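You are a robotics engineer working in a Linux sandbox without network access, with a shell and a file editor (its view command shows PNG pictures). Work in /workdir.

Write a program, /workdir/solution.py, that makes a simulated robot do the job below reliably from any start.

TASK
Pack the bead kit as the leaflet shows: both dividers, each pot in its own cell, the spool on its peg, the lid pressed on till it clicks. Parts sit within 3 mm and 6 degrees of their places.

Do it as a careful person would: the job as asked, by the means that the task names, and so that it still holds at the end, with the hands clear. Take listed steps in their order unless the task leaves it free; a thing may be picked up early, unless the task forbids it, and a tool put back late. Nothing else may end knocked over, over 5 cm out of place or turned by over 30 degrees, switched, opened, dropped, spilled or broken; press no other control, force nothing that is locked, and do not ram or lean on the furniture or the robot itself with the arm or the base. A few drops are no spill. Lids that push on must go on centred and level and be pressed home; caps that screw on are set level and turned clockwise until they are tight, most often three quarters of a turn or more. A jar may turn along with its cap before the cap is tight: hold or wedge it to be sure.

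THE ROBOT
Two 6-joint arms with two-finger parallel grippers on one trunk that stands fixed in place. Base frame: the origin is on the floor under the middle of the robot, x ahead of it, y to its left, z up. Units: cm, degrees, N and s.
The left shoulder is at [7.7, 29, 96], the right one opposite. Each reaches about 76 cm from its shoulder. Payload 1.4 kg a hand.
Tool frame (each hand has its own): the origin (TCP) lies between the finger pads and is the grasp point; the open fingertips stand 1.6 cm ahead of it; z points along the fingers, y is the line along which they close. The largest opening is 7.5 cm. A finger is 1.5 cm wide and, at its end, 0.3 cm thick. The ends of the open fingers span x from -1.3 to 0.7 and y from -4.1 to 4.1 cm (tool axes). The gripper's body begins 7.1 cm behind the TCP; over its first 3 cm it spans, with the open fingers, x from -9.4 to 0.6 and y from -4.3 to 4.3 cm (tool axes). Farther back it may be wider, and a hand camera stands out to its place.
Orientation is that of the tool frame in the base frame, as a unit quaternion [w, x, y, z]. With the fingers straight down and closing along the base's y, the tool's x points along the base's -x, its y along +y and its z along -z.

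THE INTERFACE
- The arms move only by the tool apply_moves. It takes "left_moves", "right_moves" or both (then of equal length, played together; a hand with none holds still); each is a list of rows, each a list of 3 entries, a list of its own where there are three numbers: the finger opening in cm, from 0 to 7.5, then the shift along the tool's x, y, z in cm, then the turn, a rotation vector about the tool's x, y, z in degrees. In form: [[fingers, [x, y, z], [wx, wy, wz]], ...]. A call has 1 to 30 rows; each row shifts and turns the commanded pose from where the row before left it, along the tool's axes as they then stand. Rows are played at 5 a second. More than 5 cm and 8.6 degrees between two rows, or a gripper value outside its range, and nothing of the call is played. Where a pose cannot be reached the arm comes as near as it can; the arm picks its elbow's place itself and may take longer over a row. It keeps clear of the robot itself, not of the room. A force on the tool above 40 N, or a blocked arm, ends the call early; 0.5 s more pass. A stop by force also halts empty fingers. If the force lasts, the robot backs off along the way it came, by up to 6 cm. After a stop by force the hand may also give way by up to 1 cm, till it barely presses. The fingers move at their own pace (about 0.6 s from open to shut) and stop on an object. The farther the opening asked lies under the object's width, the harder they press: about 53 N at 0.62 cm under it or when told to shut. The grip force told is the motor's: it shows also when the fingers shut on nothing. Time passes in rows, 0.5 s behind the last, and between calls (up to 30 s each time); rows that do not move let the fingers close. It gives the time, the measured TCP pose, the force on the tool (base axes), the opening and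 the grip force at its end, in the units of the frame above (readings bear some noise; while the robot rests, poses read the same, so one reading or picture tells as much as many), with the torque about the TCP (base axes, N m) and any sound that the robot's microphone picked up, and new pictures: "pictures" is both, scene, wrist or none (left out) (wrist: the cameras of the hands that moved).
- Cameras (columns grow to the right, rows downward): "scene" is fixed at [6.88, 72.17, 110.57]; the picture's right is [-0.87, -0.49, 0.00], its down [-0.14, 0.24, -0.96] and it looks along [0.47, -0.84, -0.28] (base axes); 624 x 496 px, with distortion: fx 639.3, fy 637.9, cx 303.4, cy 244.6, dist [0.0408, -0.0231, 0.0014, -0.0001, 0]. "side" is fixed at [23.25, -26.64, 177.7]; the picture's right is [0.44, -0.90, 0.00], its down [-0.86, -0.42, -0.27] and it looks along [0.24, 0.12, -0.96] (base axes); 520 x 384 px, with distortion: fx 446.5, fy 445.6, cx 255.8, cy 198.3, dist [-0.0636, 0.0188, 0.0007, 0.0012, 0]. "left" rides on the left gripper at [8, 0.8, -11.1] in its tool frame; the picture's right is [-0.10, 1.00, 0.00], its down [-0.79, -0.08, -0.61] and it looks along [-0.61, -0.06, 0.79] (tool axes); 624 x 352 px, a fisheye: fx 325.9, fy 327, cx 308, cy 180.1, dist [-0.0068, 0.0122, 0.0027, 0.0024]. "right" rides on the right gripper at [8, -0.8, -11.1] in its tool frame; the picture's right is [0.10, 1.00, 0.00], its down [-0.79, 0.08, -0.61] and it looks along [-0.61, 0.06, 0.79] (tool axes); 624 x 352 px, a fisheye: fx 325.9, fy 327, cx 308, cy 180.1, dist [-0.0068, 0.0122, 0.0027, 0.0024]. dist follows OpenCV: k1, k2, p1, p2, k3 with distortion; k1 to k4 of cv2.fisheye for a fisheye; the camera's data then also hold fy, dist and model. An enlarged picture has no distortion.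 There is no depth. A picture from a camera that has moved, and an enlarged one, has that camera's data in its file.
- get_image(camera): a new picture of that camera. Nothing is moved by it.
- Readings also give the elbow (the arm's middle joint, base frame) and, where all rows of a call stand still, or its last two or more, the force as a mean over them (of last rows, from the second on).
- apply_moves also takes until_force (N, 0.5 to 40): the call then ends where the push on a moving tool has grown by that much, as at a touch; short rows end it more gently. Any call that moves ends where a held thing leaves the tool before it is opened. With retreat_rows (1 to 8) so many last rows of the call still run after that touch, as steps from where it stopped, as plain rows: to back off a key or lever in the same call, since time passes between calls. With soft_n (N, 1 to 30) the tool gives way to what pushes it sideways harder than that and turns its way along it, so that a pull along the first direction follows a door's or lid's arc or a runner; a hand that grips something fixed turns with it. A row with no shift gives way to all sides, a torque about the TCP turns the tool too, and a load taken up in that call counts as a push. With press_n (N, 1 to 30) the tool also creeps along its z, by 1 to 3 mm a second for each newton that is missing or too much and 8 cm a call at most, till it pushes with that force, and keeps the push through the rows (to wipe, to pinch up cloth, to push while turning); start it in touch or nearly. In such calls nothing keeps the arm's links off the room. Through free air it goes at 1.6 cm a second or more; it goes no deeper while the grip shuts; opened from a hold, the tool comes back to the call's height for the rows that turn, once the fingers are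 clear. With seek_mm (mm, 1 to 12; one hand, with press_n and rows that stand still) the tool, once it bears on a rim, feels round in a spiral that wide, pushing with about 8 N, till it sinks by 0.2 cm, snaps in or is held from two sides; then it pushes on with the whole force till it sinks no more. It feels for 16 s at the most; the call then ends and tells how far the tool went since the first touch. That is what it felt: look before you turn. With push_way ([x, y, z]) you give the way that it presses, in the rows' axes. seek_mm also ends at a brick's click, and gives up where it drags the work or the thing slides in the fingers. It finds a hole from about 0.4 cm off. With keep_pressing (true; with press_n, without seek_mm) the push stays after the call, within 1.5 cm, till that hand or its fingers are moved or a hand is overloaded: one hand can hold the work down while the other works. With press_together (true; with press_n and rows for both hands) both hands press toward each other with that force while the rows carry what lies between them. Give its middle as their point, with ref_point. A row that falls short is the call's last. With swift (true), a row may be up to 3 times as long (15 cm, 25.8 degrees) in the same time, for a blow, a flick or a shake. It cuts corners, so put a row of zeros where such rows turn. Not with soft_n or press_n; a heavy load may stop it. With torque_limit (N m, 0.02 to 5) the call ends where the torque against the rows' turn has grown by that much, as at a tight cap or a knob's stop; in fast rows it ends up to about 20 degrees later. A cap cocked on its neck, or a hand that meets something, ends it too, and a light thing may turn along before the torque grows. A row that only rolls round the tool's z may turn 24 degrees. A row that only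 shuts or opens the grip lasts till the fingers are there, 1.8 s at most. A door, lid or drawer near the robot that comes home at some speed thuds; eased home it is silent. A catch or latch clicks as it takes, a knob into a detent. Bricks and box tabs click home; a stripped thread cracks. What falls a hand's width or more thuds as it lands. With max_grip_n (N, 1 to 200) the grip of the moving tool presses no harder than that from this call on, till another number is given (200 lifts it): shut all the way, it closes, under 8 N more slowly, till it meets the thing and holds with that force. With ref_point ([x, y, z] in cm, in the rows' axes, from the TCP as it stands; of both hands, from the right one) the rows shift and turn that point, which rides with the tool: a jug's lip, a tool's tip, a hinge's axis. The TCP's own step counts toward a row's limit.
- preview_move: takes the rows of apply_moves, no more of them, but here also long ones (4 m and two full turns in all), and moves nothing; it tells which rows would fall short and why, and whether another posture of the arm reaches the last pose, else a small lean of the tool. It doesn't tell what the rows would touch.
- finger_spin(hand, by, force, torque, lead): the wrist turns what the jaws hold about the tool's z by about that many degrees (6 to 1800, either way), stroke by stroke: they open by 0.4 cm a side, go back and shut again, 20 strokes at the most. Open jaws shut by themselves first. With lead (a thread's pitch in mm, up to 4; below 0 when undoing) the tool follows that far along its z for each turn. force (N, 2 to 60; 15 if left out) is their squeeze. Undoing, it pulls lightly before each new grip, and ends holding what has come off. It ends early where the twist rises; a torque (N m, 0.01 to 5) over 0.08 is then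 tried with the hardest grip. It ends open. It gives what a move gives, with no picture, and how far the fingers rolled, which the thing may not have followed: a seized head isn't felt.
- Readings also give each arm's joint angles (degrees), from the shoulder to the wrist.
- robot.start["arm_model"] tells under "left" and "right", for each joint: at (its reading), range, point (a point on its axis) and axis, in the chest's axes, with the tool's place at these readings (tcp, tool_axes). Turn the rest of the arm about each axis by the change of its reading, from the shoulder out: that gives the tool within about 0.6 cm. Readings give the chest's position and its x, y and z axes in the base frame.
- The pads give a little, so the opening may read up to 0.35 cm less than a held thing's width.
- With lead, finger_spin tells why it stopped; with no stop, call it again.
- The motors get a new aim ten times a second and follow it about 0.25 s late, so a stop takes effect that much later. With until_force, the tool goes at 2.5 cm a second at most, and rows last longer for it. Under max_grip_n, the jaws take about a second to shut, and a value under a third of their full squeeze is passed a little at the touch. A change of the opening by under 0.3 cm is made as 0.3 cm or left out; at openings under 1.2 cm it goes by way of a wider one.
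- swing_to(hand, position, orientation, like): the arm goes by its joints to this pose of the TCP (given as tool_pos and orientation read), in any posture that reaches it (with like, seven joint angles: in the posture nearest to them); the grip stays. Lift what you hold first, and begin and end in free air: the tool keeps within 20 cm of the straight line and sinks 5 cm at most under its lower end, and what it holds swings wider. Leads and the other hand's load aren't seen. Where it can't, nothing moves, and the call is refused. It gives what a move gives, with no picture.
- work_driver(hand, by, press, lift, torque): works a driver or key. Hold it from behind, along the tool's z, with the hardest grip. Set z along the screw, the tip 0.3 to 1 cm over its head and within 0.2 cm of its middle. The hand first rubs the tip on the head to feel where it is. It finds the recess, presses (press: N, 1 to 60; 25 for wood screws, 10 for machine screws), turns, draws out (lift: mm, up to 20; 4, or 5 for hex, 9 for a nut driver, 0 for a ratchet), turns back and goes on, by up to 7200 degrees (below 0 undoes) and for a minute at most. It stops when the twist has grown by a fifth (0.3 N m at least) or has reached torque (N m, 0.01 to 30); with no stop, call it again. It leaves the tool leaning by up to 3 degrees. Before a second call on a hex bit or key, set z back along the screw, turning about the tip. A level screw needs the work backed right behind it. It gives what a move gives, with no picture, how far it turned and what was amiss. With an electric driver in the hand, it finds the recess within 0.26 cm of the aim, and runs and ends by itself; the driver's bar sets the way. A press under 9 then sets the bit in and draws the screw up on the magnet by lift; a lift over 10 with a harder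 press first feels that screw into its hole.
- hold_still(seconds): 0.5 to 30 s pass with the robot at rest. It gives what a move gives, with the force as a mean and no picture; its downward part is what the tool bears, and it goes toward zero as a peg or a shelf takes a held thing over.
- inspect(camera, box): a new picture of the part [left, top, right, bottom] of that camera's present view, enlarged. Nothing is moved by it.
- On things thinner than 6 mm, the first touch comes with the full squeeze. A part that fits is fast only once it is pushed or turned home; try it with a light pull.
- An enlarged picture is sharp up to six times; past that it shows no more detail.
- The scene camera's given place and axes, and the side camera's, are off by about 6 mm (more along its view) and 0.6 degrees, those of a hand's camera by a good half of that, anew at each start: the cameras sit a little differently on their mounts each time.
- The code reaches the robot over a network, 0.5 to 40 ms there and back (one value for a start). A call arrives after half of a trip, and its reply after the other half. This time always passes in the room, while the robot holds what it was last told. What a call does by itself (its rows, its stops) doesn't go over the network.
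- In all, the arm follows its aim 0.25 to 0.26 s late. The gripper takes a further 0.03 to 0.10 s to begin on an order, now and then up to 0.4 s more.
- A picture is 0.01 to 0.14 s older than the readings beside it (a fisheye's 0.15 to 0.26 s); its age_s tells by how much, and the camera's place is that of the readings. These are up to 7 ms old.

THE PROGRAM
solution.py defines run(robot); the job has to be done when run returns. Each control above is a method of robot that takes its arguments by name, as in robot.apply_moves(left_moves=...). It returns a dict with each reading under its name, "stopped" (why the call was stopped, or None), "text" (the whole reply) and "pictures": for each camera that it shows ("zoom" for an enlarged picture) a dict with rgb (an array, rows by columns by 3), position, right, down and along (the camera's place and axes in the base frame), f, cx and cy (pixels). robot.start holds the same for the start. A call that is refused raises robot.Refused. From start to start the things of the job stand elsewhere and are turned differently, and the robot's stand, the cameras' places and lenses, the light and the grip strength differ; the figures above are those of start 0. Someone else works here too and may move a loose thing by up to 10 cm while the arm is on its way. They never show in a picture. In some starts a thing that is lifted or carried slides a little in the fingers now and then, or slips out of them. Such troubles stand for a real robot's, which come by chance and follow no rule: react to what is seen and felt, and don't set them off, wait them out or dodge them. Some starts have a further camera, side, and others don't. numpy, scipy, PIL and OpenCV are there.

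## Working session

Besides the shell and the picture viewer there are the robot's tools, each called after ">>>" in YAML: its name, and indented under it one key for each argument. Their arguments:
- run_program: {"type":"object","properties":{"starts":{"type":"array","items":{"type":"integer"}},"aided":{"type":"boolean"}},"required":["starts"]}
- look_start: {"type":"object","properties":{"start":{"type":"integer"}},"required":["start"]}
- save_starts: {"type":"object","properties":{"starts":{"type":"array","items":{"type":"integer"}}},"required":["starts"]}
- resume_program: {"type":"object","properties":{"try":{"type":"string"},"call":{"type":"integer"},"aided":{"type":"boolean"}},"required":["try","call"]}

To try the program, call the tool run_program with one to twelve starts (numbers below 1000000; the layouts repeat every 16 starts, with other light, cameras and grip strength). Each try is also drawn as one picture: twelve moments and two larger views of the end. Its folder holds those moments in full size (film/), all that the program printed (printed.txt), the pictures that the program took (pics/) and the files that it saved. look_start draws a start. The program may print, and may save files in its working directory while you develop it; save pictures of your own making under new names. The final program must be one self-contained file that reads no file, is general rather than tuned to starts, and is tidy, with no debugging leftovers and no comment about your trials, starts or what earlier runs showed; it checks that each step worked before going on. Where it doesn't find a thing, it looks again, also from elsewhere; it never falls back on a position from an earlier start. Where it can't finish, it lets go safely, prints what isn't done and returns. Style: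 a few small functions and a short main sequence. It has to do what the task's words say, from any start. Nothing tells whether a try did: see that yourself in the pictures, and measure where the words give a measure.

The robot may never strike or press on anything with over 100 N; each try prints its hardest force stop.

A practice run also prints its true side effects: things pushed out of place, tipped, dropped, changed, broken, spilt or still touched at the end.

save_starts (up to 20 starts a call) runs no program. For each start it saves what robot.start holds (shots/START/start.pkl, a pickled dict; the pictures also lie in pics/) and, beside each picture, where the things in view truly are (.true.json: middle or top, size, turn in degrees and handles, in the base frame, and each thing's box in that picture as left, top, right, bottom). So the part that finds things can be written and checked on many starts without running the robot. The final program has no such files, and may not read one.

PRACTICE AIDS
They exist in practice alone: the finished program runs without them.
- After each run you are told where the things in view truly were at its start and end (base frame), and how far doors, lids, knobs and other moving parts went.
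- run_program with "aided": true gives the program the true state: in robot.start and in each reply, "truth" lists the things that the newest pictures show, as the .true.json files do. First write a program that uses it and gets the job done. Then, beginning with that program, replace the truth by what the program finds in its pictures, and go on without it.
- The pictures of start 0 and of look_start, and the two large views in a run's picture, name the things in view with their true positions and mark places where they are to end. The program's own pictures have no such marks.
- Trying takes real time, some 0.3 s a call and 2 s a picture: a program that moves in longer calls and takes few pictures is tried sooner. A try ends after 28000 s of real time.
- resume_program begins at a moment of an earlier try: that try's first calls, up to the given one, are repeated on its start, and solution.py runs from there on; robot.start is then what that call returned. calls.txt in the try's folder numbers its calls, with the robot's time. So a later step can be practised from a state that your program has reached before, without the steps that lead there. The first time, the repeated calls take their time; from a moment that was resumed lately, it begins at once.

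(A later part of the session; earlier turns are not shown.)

View /workdir/dev/a.png

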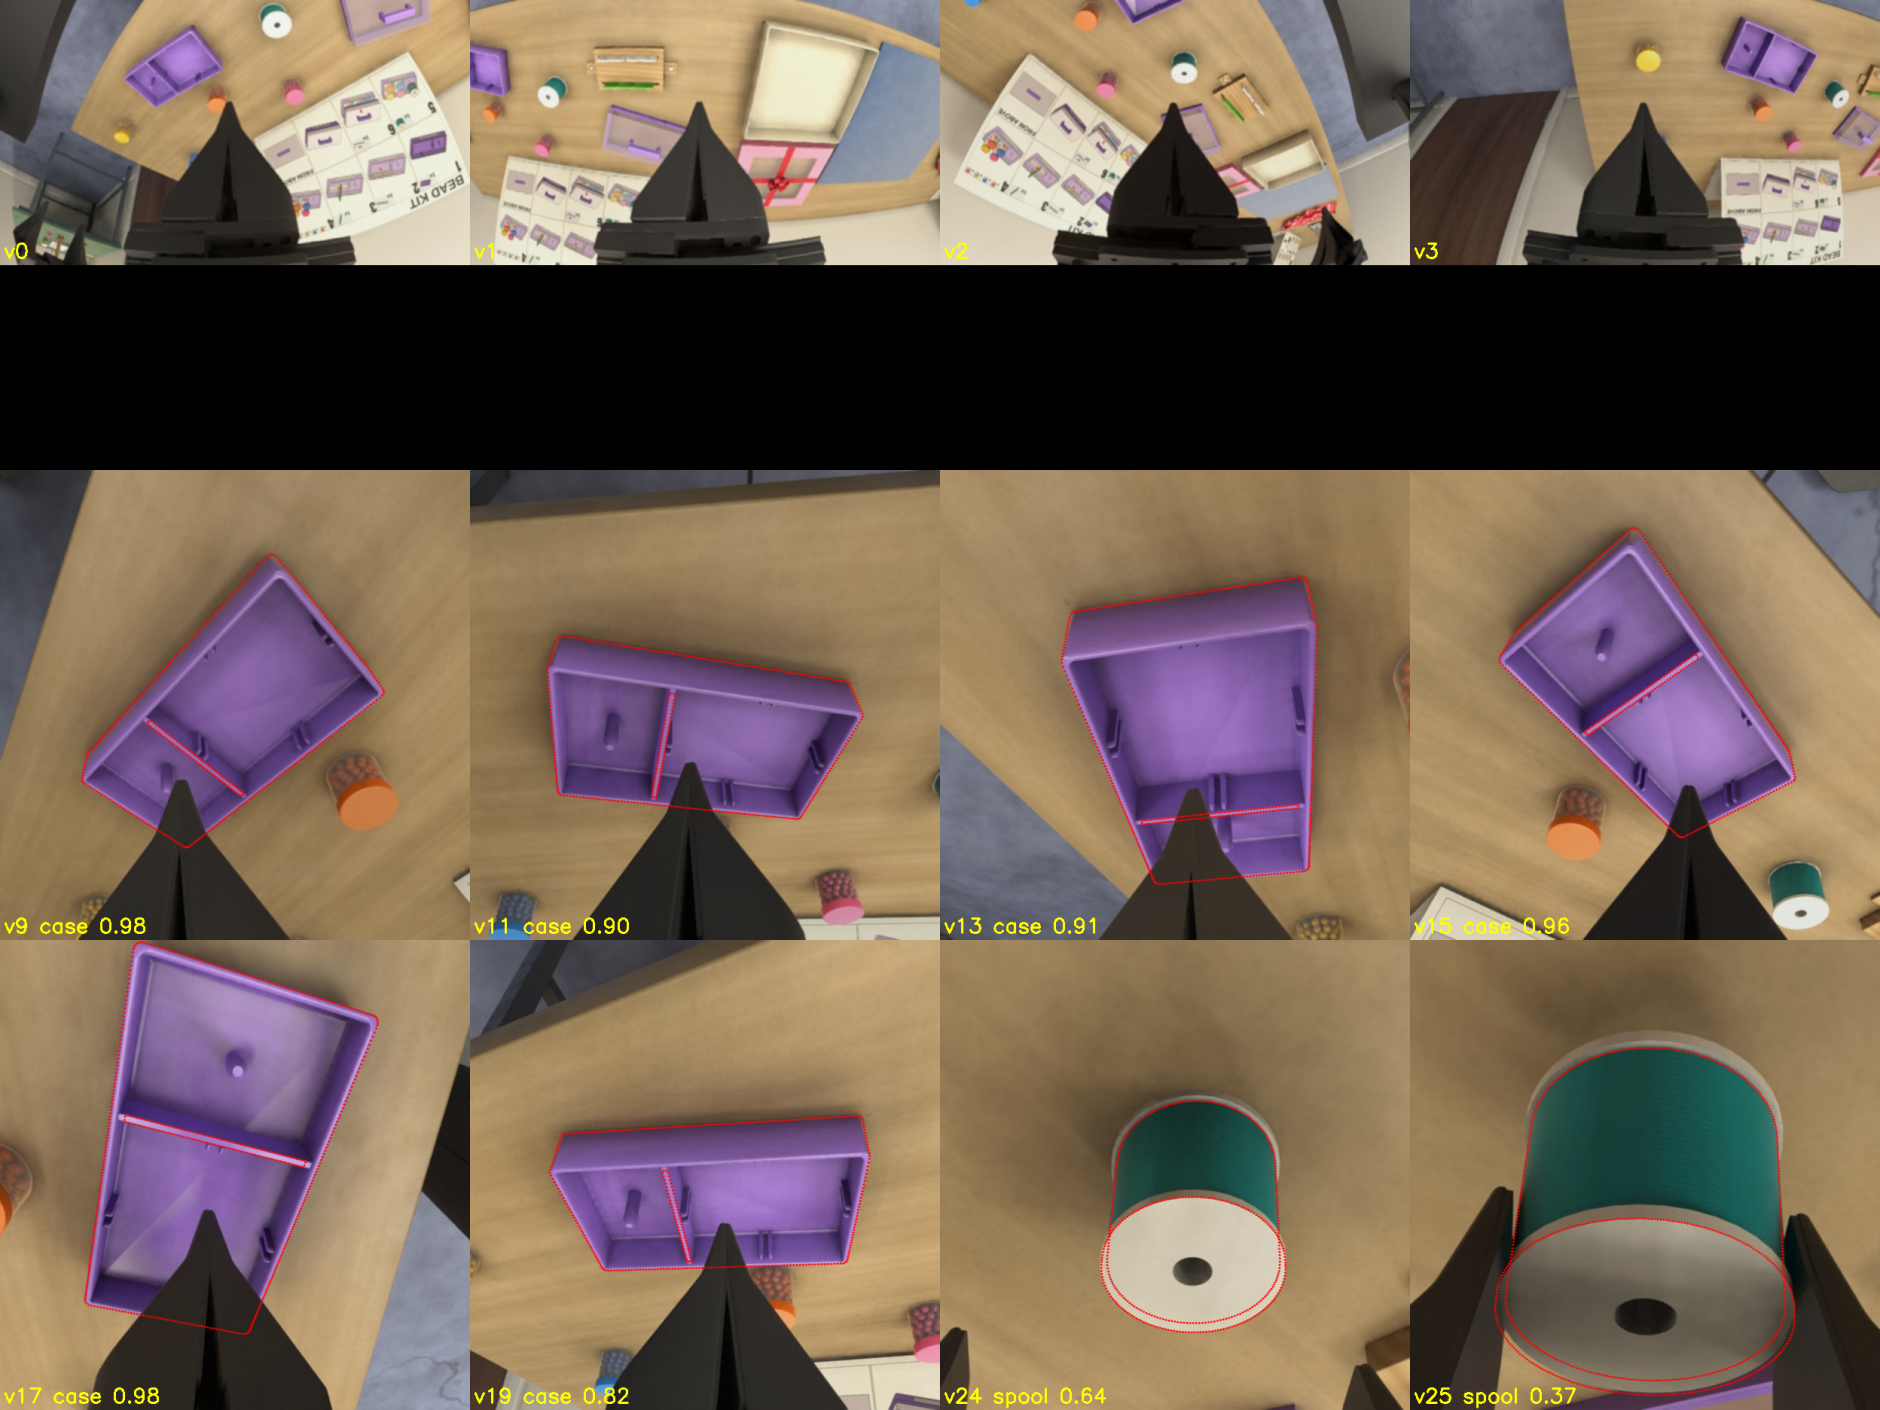

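```bash
cd /workdir && wc -l src/*.py dev/debug.py && cat src/a_geom.py src/b_vision.py
```

```text
   60 src/a_geom.py
  222 src/b_vision.py
  171 src/c_arm.py
  117 src/d_hand.py
  414 src/e_job.py
   70 dev/debug.py
 1054 total
"""Packs the bead kit: long divider, short divider, four pots, spool, lid.

Lengths are in cm and angles in degrees. A pose is a 4 x 4 matrix. A thing's own frame lies in the
middle of its underside; the case's x runs from the peg to the pots.
"""
from dataclasses import dataclass

import cv2
import numpy as np
from numpy.linalg import inv, norm
from scipy.optimize import least_squares


class Trouble(Exception):
    """A step did not work."""


# ---------------------------------------------------------------- geometry

def pose(x=0.0, y=0.0, z=0.0, rx=0.0, ry=0.0, rz=0.0):
    """The pose with this shift and rotation vector."""
    T = np.eye(4)
    T[:3, :3] = cv2.Rodrigues(np.radians([rx, ry, rz], dtype=float))[0]
    T[:3, 3] = x, y, z
    return T


def six(T):
    """Shift and rotation vector of a pose."""
    R = T[:3, :3]
    sine = np.array([R[2, 1] - R[1, 2], R[0, 2] - R[2, 0], R[1, 0] - R[0, 1]]) / 2
    angle = np.arctan2(norm(sine), (np.trace(R) - 1) / 2)
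    turn = sine * angle / max(norm(sine), 1e-12) if angle < 3 else cv2.Rodrigues(R.copy())[0].ravel()
    return np.r_[T[:3, 3], np.degrees(turn)]


def place(T, points):
    return np.asarray(points) @ T[:3, :3].T + T[:3, 3]


def yaw_of(T):
    return np.degrees(np.arctan2(T[1, 0], T[0, 0]))


def wrap(angle, period=360):
    return (angle + period / 2) % period - period / 2


def tool(x, y, z, yaw, pitch=0.0):
    """A tool pose with level jaws: the fingers point down, and by pitch toward the heading yaw."""
    return pose(x, y, z, rz=yaw) @ pose(ry=180 - pitch)


def prism(length, width, bottom, top, radius=0.01, x=0.0):
    """Corner points of an upright box with rounded sides; a cylinder if the radius is half the width."""
    count = 3 + int(4 * radius)
    angle = np.radians(np.concatenate([np.linspace(a, a + 90, count) for a in (0, 90, 180, 270)]))
    corner = np.repeat([[1, 1], [-1, 1], [-1, -1], [1, -1]], count, axis=0)
    xy = corner * [length / 2 - radius, width / 2 - radius] + radius * np.c_[np.cos(angle), np.sin(angle)]
    return np.vstack([np.c_[xy + [x, 0], np.full(len(xy), z)] for z in (bottom, top)])


# ---------------------------------------------------------------- the kit

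TABLE = 74.0
WOOD_RGB = (180, 150, 105)
OTHER, HIDDEN, WOOD, PURPLE, WHITE, GREEN, TEAL, PINK, YELLOW, BLUE, ORANGE = range(11)
COLOURS = [  # the ranges of hue, saturation and brightness; a later line overrules an earlier one
    (WOOD, 22, 48, 0.27, 0.66, 60, 999), (PURPLE, -60, 16, 0.14, 0.34, 75, 160), (WHITE, -45, 200, 0, 0.27, 165, 999),
    (WHITE, -45, 120, 0, 0.16, 105, 999), (PURPLE, 254, 300, 0.14, 1, 60, 999), (GREEN, 70, 142, 0.25, 1, 60, 999),
    (TEAL, 150, 188, 0.4, 1, 45, 999), (PINK, -32, 2, 0.3, 1, 150, 999), (PINK, -28, -4, 0.52, 1, 65, 999),
    (YELLOW, 41, 66, 0.52, 1, 150, 999), (YELLOW, 43, 66, 0.62, 1, 70, 999), (BLUE, 194, 222, 0.36, 1, 120, 999),
    (BLUE, 194, 222, 0.55, 1, 65, 999), (ORANGE, 14, 31, 0.56, 1, 160, 999), (ORANGE, 14, 31, 0.68, 1, 70, 999)]
CONTENTS = (GREEN, TEAL, PINK, YELLOW, BLUE, ORANGE)


@dataclass(eq=False)
class Thing:
    name: str
    size: tuple  # length, width, height
    layers: list  # for the search: (height, colours) at which the footprint shows
    shapes: list  # for the fit: (colour, corner points) of convex parts
    grips: list  # where the finger pads may take it: (x, y, z, yaw, width)
    seat: np.ndarray = None  # its pose in the case
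    pose: np.ndarray = None  # where it was last seen

    @property
    def round(self):
        return self.size[0] == self.size[1]

    def blind(self, points):
        """Where the outline is of no use: at the case's label."""
        x, y, z = points.T
        return (self.name == 'case') & (abs(x) < 4.2) & (y < -4) & (z < 1)

    def turned(self, T):
        """The poses in which it looks the same as at T."""
        return [T @ pose(rz=turn) for turn in range(0, 360, 15 if self.round else 360 if self.name == 'case' else 180)]


def divider(name, length, colour, yaw, off_centre):
    return Thing(name, (length, 0.3, 2.4), [(2.3, [colour])], [(colour, prism(length, 0.3, 0, 2.4))],
                 [(-off_centre, 0, 1.85, 0, 0.3)], pose(3, 0, 0.2, rz=yaw))


def pot(name, colour, x, y):
    return Thing(name, (3.8, 3.8, 4.2), [(4.2, [colour]), (3.4, [colour])], [(colour, prism(3.8, 3.8, 3.3, 4.17, 1.9))],
                 [(0, 0, 3.85, 0, 3.8)], pose(3 + 2.57 * x, 2.27 * y, 0.2))


def make_kit():
    case = Thing('case', (16.6, 9.4, 3), [(3, [PURPLE, *CONTENTS]), (0.1, [PURPLE, *CONTENTS])],
                 [(PURPLE, np.vstack([prism(16.6, 9.4, 0.1, 2.9, 0.3), prism(16.4, 9.2, 0, 3, 0.2)])),
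                  (None, prism(0.3, 8.2, 2.8, 2.8, x=-2.15))],
                 [(0, y, 2.2, yaw, 0.3) for y in (-4.55, 4.55) for yaw in (0, 180)]
                 + [(-2.15, y, 2, yaw, 0.3) for y in (-1.5, 1.5) for yaw in (90, 270)])
    dividers = [divider('long divider', 9.9, WHITE, 0, 0), divider('short divider', 8.7, GREEN, 90, -1.3)]
    pots = [pot('pink pot', PINK, -1, 1), pot('yellow pot', YELLOW, 1, 1),
            pot('blue pot', BLUE, -1, -1), pot('orange pot', ORANGE, 1, -1)]
    spool = Thing('spool', (4.6, 4.6, 4), [(4, [WHITE]), (4, [WHITE]), (0.4, [TEAL])],
                  [(WHITE, prism(4.6, 4.6, 3.78, 4, 2.3)), (TEAL, prism(4.34, 4.34, 0.22, 3.78, 2.17))],
                  [(0, 0, 3.7, 0, 4.6)], pose(-5.15, 0, 0.2))
    lid = Thing('lid', (17.2, 10, 5.4), [(0.6, [PURPLE])],
                [(PURPLE, prism(17.2, 10, 0, 0.85, 0.05)), (PURPLE, prism(6.2, 1.25, 4.55, 5.35, 0.15))],
                [(0, 0, 4.7, 0, 1.25), (0, 0, 4.7, 90, 6.2)], pose(z=2.2))
    return case, dividers, pots, spool, lid


# ---------------------------------------------------------------- pictures

def white_balance(rgb):
    """The gains that give the table top its standard colour."""
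    hue, saturation, value = cv2.split(cv2.cvtColor(np.float32(rgb), cv2.COLOR_RGB2HSV))
    wood = (abs(hue - 36) < 19) & (abs(saturation - 0.45) < 0.22) & (value > 70)
    return np.float32(WOOD_RGB / np.median(rgb[wood], axis=0))


def project(lens, points):
    """Pixels of points that are given in the camera's frame."""
    off_axis = norm(points[..., :2], axis=-1, keepdims=True) + 1e-9
    angle = np.arctan2(off_axis, points[..., 2:])
    if lens.get('model') == 'fisheye':
        radius = angle * np.polyval([*lens['dist'][::-1], 1], angle ** 2)
    else:
        radius = np.tan(np.minimum(angle, 1.55))
    return points[..., :2] / off_axis * radius * [lens['f'], lens.get('fy', lens['f'])] + [lens['cx'], lens['cy']]


class View:
    """A picture, the colour class of each pixel, and the pose of the camera that took it."""

    def __init__(self, picture, camera, gains):
        self.lens, self.camera = picture, camera
        self.rgb = cv2.GaussianBlur(np.float32(picture['rgb']) * gains, (0, 0), 0.7)
        hue, saturation, value = cv2.split(cv2.cvtColor(self.rgb, cv2.COLOR_RGB2HSV))
        self.classes = np.zeros(hue.shape, np.uint8)
        for colour, first, last, pale, deep, dim, bright in COLOURS:
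            self.classes[((hue - first) % 360 < last - first) & (saturation >= pale) & (saturation <= deep)
                         & (value > dim) & (value < bright)] = colour
        self.classes[(value < 85) & (value * saturation < 30) & (self.classes != PURPLE)] = HIDDEN

    def pixels(self, points):
        return project(self.lens, place(inv(self.camera), points))

    def scale(self, T):
        """Pixels to a centimetre at a pose."""
        return self.lens['f'] / norm(T[:3, 3] - self.camera[:3, 3])

    def classes_at(self, pixels):
        return cv2.remap(self.classes, np.float32(pixels), None, cv2.INTER_NEAREST,
                         borderMode=cv2.BORDER_CONSTANT, borderValue=HIDDEN)


def evidence(views, layers, xs, ys):
    """A map from above: 1 where the layers show their colours, -1 where they don't, -0.5 where hidden."""
    total, seen = 0.0, 0.0
    for view in views:
        for height, colours in layers:
            classes = view.classes_at(view.pixels(np.stack(np.broadcast_arrays(xs, ys[:, None], height), axis=-1)))
            total = total + 2.0 * np.isin(classes, colours) - (classes != HIDDEN)
            seen = seen + (classes != HIDDEN)
    return np.float32((total - 0.5 * np.maximum(len(layers) - seen, 0)) / np.maximum(seen, len(layers)))


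def template(thing, yaw, cell):
    """Weights that favour the thing's footprint and count against what lies around it."""
    length, width, _ = thing.size
    steps = cell * np.arange(-int((np.hypot(length, width) / 2 + 1.5) / cell), 0.5)
    steps = np.r_[steps, -steps[-2::-1]]
    x, y = np.moveaxis(place(pose(rz=-yaw), np.stack(np.broadcast_arrays(steps, steps[:, None], 0), axis=-1)), -1, 0)[:2]
    beyond = np.hypot(x, y) - length / 2 if thing.round else np.maximum(abs(x) - length / 2, abs(y) - width / 2)
    inside = (beyond < 0.05) & (beyond > (-0.55 if thing.name == 'lid' else -10))
    around = (beyond > 0.2) & (beyond < 1.2) | (beyond < -1.2) & (beyond > -2.5) & ~inside
    return np.float32(inside / inside.sum() - around / around.sum()) / 2


def search(views, thing, centre, span, yaws=range(0, 180, 3)):
    """The likeliest upright pose of a thing within span of a point, and its score from 0 to 1."""
    cell, border = 0.2, thing.size[0] / 2 + 2
    xs, ys = (c + np.arange(-s - border, s + border, cell) for c, s in zip(centre, np.broadcast_to(span, 2)))
    picture = evidence(views, [(centre[2] + height, colours) for height, colours in thing.layers], xs, ys)
    best, cut = (None, -1.0), int(border / cell)
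    for yaw in [0] if thing.round else yaws:
        scores = cv2.filter2D(picture, -1, template(thing, yaw, cell))[cut:-cut, cut:-cut]
        _, score, _, (column, row) = cv2.minMaxLoc(scores)
        if score > best[1]:
            best = pose(xs[column + cut], ys[row + cut], centre[2], rz=yaw), score
    return best


def outline(view, T, corners):
    """Points along the outline of a convex part, with their outward directions in the picture."""
    pixels = view.pixels(place(T, corners))
    hull = cv2.convexHull(np.float32(pixels), returnPoints=False).ravel()
    points, normals = [], []
    for a, b in zip(hull, np.roll(hull, -1)):
        dx, dy = pixels[b] - pixels[a]
        count = int(min(150, np.hypot(dx, dy) / 4 + 0.8))
        points += [corners[a] + (k + 0.5) / count * (corners[b] - corners[a]) for k in range(count)]
        normals += [np.array([dy, -dx]) / (np.hypot(dx, dy) + 1e-9)] * count
    return np.array(points), np.array(normals)


def find_edges(view, pixels, normals, reach, colour):
    """How far out along each normal the colour ends (nan: nowhere). Colour None: a lit purple face."""
    steps = np.arange(-reach - 4, reach + 4.1, 0.5)
    lines = np.float32(pixels[:, None] + normals[:, None] * steps[:, None])
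    classes, rgb = view.classes_at(lines), cv2.remap(view.rgb, lines, None, cv2.INTER_LINEAR)
    change = rgb[:, 7:-9] - rgb[:, 9:-7]
    if colour is None:
        inside = outside = classes == PURPLE
        contrast = change.mean(axis=-1)
    else:
        inside = classes == colour
        outside = ~inside & ~np.isin(classes, [HIDDEN, *CONTENTS * (colour == PURPLE)])
        contrast = norm(change, axis=-1)
    score = contrast * (inside[:, 3:-13] & inside[:, 5:-11] & outside[:, 12:-4] & outside[:, 16:])
    rows, best = np.arange(len(pixels))[:, None], score.argmax(axis=1)[:, None]
    near = np.clip(best + np.arange(-2, 3), 0, score.shape[1] - 1)
    weight = contrast[rows, near] - contrast[rows, near].min(axis=1, keepdims=True) + 1e-6
    return np.where(score.max(axis=1) > 6, (weight * steps[8:-8][near]).sum(axis=1) / weight.sum(axis=1), np.nan)


def edges_near(view, thing, T, reach):
    """Points of the thing's outline, their outward directions, the edges that the picture has near them,
    and how many points are in plain view."""
    found = []
    for colour, corners in thing.shapes:
        if colour is not None or reach < 0.3:
            points, normals = outline(view, T, corners)
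            pixels = view.pixels(place(T, points))
            out = find_edges(view, pixels, normals, reach * view.scale(T), colour)
            plain = (view.classes_at(pixels[:, None] + normals[:, None] * [[-2], [4]]) != HIDDEN).all(axis=1)
            found.append((points, normals, pixels + normals * out[:, None], plain))
    points, normals, edges, plain = map(np.concatenate, zip(*found))
    useful = ~thing.blind(points)
    good = useful & np.isfinite(edges[:, 0])
    return points[good], normals[good], edges[good], np.sum(useful & plain | good)


def refine(views, thing, guess, slack, reach=0.8):
    """Fits the thing's outlines to the pictures, within slack (six numbers, own axes) of a guess.

    Returns the pose and the share of the visible outline that the pictures bear out.
    """
    def misses(shift):
        T = guess @ pose(*shift)
        return np.concatenate([((view.pixels(place(T, points)) - edges) * normals).sum(axis=1) / view.scale(guess)
                               for view, (points, normals, edges, _) in zip(views, found)]) / (reach / 3)

    shift = np.zeros(6)
    for reach in np.geomspace(reach, max(0.06, 2 / views[0].scale(guess)), 9):
        found = [edges_near(view, thing, guess @ pose(*shift), reach) for view in views]
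        if len(misses(shift)) < 12:
            return guess, 0.0
        for _ in range(3):
            miss = misses(shift)
            slope = np.transpose([(misses(shift + step) - miss) / 0.01 for step in 0.01 * np.eye(6)])
            weighted = slope.T * 100 * len(views) / len(miss) / (1 + miss ** 2)
            shift = shift - np.linalg.solve(weighted @ slope + np.diag(1 / np.square(slack)),
                                            weighted @ miss + shift / np.square(slack))
    return guess @ pose(*shift), np.sum(abs(misses(shift)) < 2) / max(40, sum(count for *_, count in found))
```

```bash
cd /workdir && cat src/c_arm.py src/d_hand.py
```

```text
# ---------------------------------------------------------------- the arms

JOINTS = [0, 1, 3, 4, 5, 6]
SHOULDER, ELBOW, WRIST = 1, 2, slice(3, 6)
BREAKAWAY = np.array([0.6, 1.1, 1.0, 0.8, 0.7, 0.7])
DRAG = 0.55 * BREAKAWAY
SHAKE = [2, -1.7, 1.4, -1.2, 1, -0.85, 0.7, -0.55, 0.4, -0.25, 0]


class Arm:
    """Moves one arm by its joints. Poses are true poses: the joint readings plus their offsets."""

    def __init__(self, robot, side):
        model, chest = robot.start['arm_model'][side], robot.start['chest position']
        self.robot, self.side = robot, side
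        self.at, self.axes = np.array(model['at'])[JOINTS], np.array(model['axis'])[JOINTS]
        self.axes /= norm(self.axes, axis=1, keepdims=True)
        self.pivots = np.array(model['point'])[JOINTS] + chest
        self.low, self.high = (np.array(model['range'])[JOINTS] + [3, -3]).T
        self.low[ELBOW] = 24
        self.rest = pose(*np.add(model['tcp'], chest))
        self.rest[:3, :3] = cv2.Rodrigues(cv2.Rodrigues(np.array(model['tool_axes']).T)[0])[0]
        self.base = self.pivots[0, :2]
        self.offset, self.sag, self.opening = np.zeros(6), np.zeros(6), 7.5
        self.tap = np.full(3, 0.85)
        self.read(robot.start)
        self.aim = self.q.copy()

    def chain(self, q, tip=np.eye(4)):
        """The pose of the tool, or of a tip on it, at these joint angles, and its shift and turn for a degree of each."""
        T, axes, pivots = np.eye(4), [], []
        for axis, pivot, angle in zip(self.axes, self.pivots, q - self.at):
            axes.append(T[:3, :3] @ axis)
            pivots.append(place(T, pivot))
            turn = pose(0, 0, 0, *axis * angle)
            turn[:3, 3] = pivot - turn[:3, :3] @ pivot
            T = T @ turn
        T = T @ self.rest @ tip
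        return T, np.vstack([np.radians(np.cross(axes, T[:3, 3] - pivots)).T, np.transpose(axes)])

    def pose_at(self, q):
        return self.chain(q + self.offset)[0]

    @property
    def pose(self):
        return self.pose_at(self.q)

    def bearing(self, point):
        return np.degrees(np.arctan2(point[1] - self.base[1], point[0] - self.base[0]))

    def solve(self, goal, q=None):
        """The joint readings that come nearest to a pose, and how far they stay from it."""
        if q is None:
            q = np.array([self.axes[0, 2] * self.bearing(goal[:3, 3]), 40, 80, 50, 90, 0])
        weight = np.array([1, 1, 1, 0.35, 0.35, 0.35])
        for _ in range(14):
            T, slope = self.chain(q + self.offset)
            miss, slope = weight * gap(T, goal), weight[:, None] * slope
            if norm(miss) < 0.005:
                break
            step = np.linalg.solve(slope.T @ slope + 1e-4 * np.eye(6), slope.T @ miss)
            q = np.clip(q + step * min(1, 30 / abs(step).max()), self.low, self.high)
        return q, norm(miss)

    def reaches(self, *goals):
        return all(self.solve(goal)[1] < 0.05 for goal in goals)

    def read(self, reply):
        """Takes in a reply; the tool's pose sharpens the rounded joint readings."""
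        q = np.array(reply[self.side + '_joint angles'])[JOINTS]
        w, *v = reply[self.side + '_orientation']
        read = pose(*reply[self.side + '_tool_pos'], *np.multiply(v, 2 * np.degrees(np.arctan2(norm(v), w)) / norm(v)))
        T, slope = self.chain(q)
        sure = np.array([100, 100, 100, 25, 25, 25])
        self.q = q + np.linalg.lstsq(np.vstack([slope * sure[:, None], 30 * np.eye(6)]),
                                     np.r_[gap(T, read) * sure, np.zeros(6)], rcond=None)[0]
        self.width, self.reply = reply[self.side + '_gripper_width'], reply

    def play(self, aims, **options):
        """Sends the motors through these joint angles, a row for each. A joint left alone keeps its old reading."""
        old, alone = self.q, np.all(np.equal(aims, self.aim), axis=0)
        for first in range(0, len(aims), 30):
            rows, before = [], self.chain(self.aim)[0]
            for self.aim in aims[first:first + 30]:
                after = self.chain(self.aim)[0]
                step, before = six(inv(before) @ after), after
                rows.append([self.opening, step[:3].tolist(), step[3:].tolist()])
            self.read(self.robot.apply_moves(**{self.side + '_moves': rows}, pictures='none', **options))
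            if self.reply['stopped']:
                self.aim = self.q.copy()
                raise Trouble(self.reply['stopped'])
        self.q = np.where(alone & (abs(self.q - old) < 0.3), old, self.q)

    def line(self, goal, pace=2.5):
        """The aims that take the tool straight to a pose, starting and ending gently."""
        start, end = self.aim - self.sag, self.solve(goal)[0]
        a, b = self.pose_at(start)[:3, 3], self.pose_at(end)[:3, 3]
        count = int(max(norm(b - a) / pace, abs(end - start).sum() / 9, abs(end - start).max() / 4.5)) + 2
        aims = []
        for share in np.cumsum(np.r_[0.5, np.ones(count - 2), 0.5]) / (count - 1):
            q = start + share * (end - start)
            T = self.pose_at(q)
            T[:3, 3] = a + share * (b - a)
            straight, miss = self.solve(T, q)
            aims.append((straight if miss < 0.05 else q) + self.sag)
        return aims

    def move(self, goal, pace=2.5):
        aims = self.line(goal, pace)
        self.play(aims + aims[-1:])

    def glide(self, goal, pace=0.6):
        """A short straight move in which each joint is led by as much as its friction holds it back."""
        self.aim, sent = self.q + self.sag, self.aim
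        aims = self.line(goal, pace)
        lead, self.aim = DRAG * np.clip((aims[-1] - self.aim) / 0.4, -1, 1), sent
        self.play([aim + lead for aim in aims + aims[-1:]])

    def settle(self, goal, pace=1.5):
        """Goes to a pose and ends with a dying shake, which frees the joints from their friction."""
        aims = self.line(goal, pace)
        self.play(aims + [aims[-1] + size * BREAKAWAY * [1, 1, -1, 1, 1, 1] for size in SHAKE])
        self.sag += 0.6 * (self.aim - self.q - self.sag)

    def raised(self, goal, height):
        """The pose from which the shoulder alone lowers the tool by height to a pose."""
        q = self.solve(goal)[0]
        q[SHOULDER] += height / self.chain(q + self.offset)[1][2, SHOULDER]
        return self.pose_at(q)

    def sink(self, depth):
        """Lowers the tool by the shoulder alone, while friction locks the other joints."""
        turn, aims = -depth / self.chain(self.q + self.offset)[1][2, SHOULDER], np.tile(self.aim, (6, 1))
        aims[:, SHOULDER] = (self.q + self.sag + DRAG)[SHOULDER] + turn * np.array([0.25, 0.5, 0.75, 1, 1, 1])
        self.play(list(aims))

    def relax(self):
        self.play([self.q + self.sag])

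    def grip(self, opening):
        self.opening = opening
        self.play([self.aim] * 2)

    def wrist_miss(self, goal, tip):
        """The turns of the wrist joints after which the shoulder alone would take the tip to a place and heading."""
        q, joints, parts = self.q.copy(), [1, 3, 4, 5], [0, 1, 2, 5]
        for _ in range(3):
            T, slope = self.chain(q + self.offset, tip)
            q[joints] += np.linalg.solve(slope[parts][:, joints], gap(T, goal)[parts])
        return (q - self.q)[WRIST]

    def tap_wrist(self, turns, within):
        """Turns the wrist joints by small angles, in taps that just overcome their friction."""
        goal = self.q[WRIST] + turns
        for _ in range(10):
            before, rest, tap = self.q[WRIST], self.aim.copy(), np.zeros(6)
            need = (goal - before) * (abs(goal - before) > within)
            if not need.any():
                return
            rest[WRIST] = np.where(need, before + self.sag[WRIST], rest[WRIST])
            tap[WRIST] = np.sign(need) * self.tap + need
            self.play([rest + tap, rest, rest])
            share = (self.q[WRIST] - before) / np.where(need, need, np.inf)
            self.tap = np.clip(self.tap + 0.08 * (need != 0) * ((share < 0.3) - 1.0 * (share > 1.4)), 0.4, 1.5)


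def gap(T, goal):
    """Shift and turn, in base axes, from one pose to another."""
    return np.r_[goal[:3, 3] - T[:3, 3], six(goal @ inv(T))[3:]]


# ---------------------------------------------------------------- the hands

FINGERTIP = np.array([0.62, 0.17, 1.6])
PAD = pose(z=-1.05)
CARRY = TABLE + 13


class Hand(Arm):
    """An arm with its camera and what it holds."""

    def __init__(self, robot, side):
        super().__init__(robot, side)
        self.lens = robot.start['pictures'][side]
        camera = pose(*self.lens['position'])
        camera[:3, :3] = np.transpose([self.lens[axis] for axis in ('right', 'down', 'along')])
        self.mount = inv(self.pose) @ camera
        self.gains = white_balance(self.lens['rgb'])
        self.inward = -np.sign(self.base[1])
        self.held = self.hold = None  # the thing in the fingers and its pose in the tool frame

    def look(self, points=None):
        """The camera's whole view, or an enlarged one of these points."""
        camera = self.pose @ self.mount
        if points is None:
            return View(self.robot.get_image(camera=self.side)['pictures'][self.side], camera, self.gains)
        pixels, size = project(self.lens, place(inv(camera), points)), np.array(self.lens['rgb'].shape[1::-1])
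        box = np.r_[np.clip(pixels.min(axis=0) - 6, 0, size - 40), np.clip(pixels.max(axis=0) + 6, 40, size)]
        reply = self.robot.inspect(camera=self.side, box=box.astype(int).tolist())
        return View(reply['pictures']['zoom'], camera, self.gains)

    def perch(self, radius, inward, height, pitch=0):
        """A pose in polar terms about the arm's own base."""
        angle = inward * self.inward
        return pose(*self.base, rz=angle) @ tool(radius, 0, TABLE + height, 0, pitch)

    def park(self, point=(42, 0)):
        """Goes out of the other hand's way, to where the camera watches a point."""
        x, y, z = self.perch(24, 0, 28)[:3, 3]
        goal = tool(x, y, z, np.degrees(np.arctan2(point[1] - y, point[0] - x)), 25)
        if norm(gap(self.pose, goal) / [3, 3, 3, 15, 15, 15]) > 1:
            self.travel(goal)

    def above(self, goal):
        """A pose at carrying height over a goal, nearer to the base if need be; None if there is none."""
        for back in (0, 2, 4):
            T = goal.copy()
            T[:3, 3] += place(pose(rz=self.bearing(T[:3, 3])), [-back, 0, max(0, CARRY - T[2, 3])])
            if self.reaches(T):
                return T

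    def travel(self, goal):
        """Goes up, across and down to a pose."""
        away = gap(self.pose, goal)
        if norm(away[:2]) > 3 or norm(away[3:]) > 12:
            for T in (self.pose, goal):
                over = self.above(T)
                if T[2, 3] < CARRY - 1.5 and over is not None:
                    self.move(over)
        self.move(goal)

    def effort(self, T, width, obstacles):
        """How awkward it is to hold something this wide at a pose; inf if the hand can't."""
        if abs(wrap(yaw_of(T) + 180 - self.bearing(T[:3, 3]))) > 112:
            return np.inf
        q, miss = self.solve(T)
        fingers = place(T, [[x, side * (width / 2 + 0.7), z] for x in (-0.6, 0.6) for side in (-1, 1) for z in (1.6, 0)])
        camera = (T @ self.mount)[None, :3, 3]
        room = min([min(distance(fingers, other).min(), distance(camera, other)[0] - 2.5) for other in obstacles] + [2])
        if miss > 0.05 or room < 0.1 or camera[0, 2] < TABLE + 3.6:
            return np.inf
        return (max(0, 68 - q[ELBOW]) / 12) ** 2 + max(0, q[3] - 74) / 4 + (q[5] / 75) ** 2 + (2 - room) ** 2

    def find_fingertips(self):
        """Corrects the camera's place on the hand by where it sees the two open fingertips."""
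        self.grip(7.5)
        tips = (FINGERTIP + [0, self.width / 2, 0]) * [[1, -1, 1], [1, 1, 1]]
        view = self.look(place(self.pose, tips * [1, 1.3, 1]))
        dark, seen = np.uint8(view.classes == HIDDEN), []
        scale = view.lens['f'] / 14.5
        for pixel in view.pixels(place(self.pose, tips)):
            left, top = np.maximum(pixel - 1.4 * scale, 0).astype(int)
            window = dark[top:int(pixel[1] + 1.4 * scale), left:int(pixel[0] + 1.4 * scale)]
            parts = cv2.connectedComponents(cv2.morphologyEx(window, cv2.MORPH_OPEN, np.ones((3, 3))))[1]
            rows, columns = np.nonzero(parts == np.bincount(parts[-1], minlength=2)[1:].argmax() + 1)
            if len(rows) == 0 or rows.min() == 0:
                return False
            seen.append([left + columns[rows < rows.min() + 0.15 * scale].mean(), top + rows.min()])
        fit = least_squares(lambda shift: (project(view.lens, place(inv(pose(*shift) @ self.mount), tips)) - seen).ravel(),
                            np.zeros(3))
        if norm(fit.x) > 1.5 or norm(fit.fun) > 0.15 * scale:
            return False
        self.mount = pose(*fit.x) @ self.mount
        return True


def flat(T, height):
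    """The pose set upright at this height."""
    return pose(T[0, 3], T[1, 3], height, rz=yaw_of(T))


def lifted(T, height):
    return pose(z=height) @ T


def around(thing, T, margin):
    length, width, height = thing.size
    return place(T, prism(length + 2 * margin, width + 2 * margin, 0, height, width / 2 + margin if thing.round else 0.01))


def distance(points, thing):
    """How far points are from the thing's box."""
    x, y, z = abs(place(inv(thing.pose), points) - [0, 0, thing.size[2] / 2]).T
    length, width, height = np.divide(thing.size, 2)
    beyond = [np.hypot(x, y) - length, z - height] if thing.round else [x - length, y - width, z - height]
    return norm(np.maximum(beyond, 0), axis=0)
```

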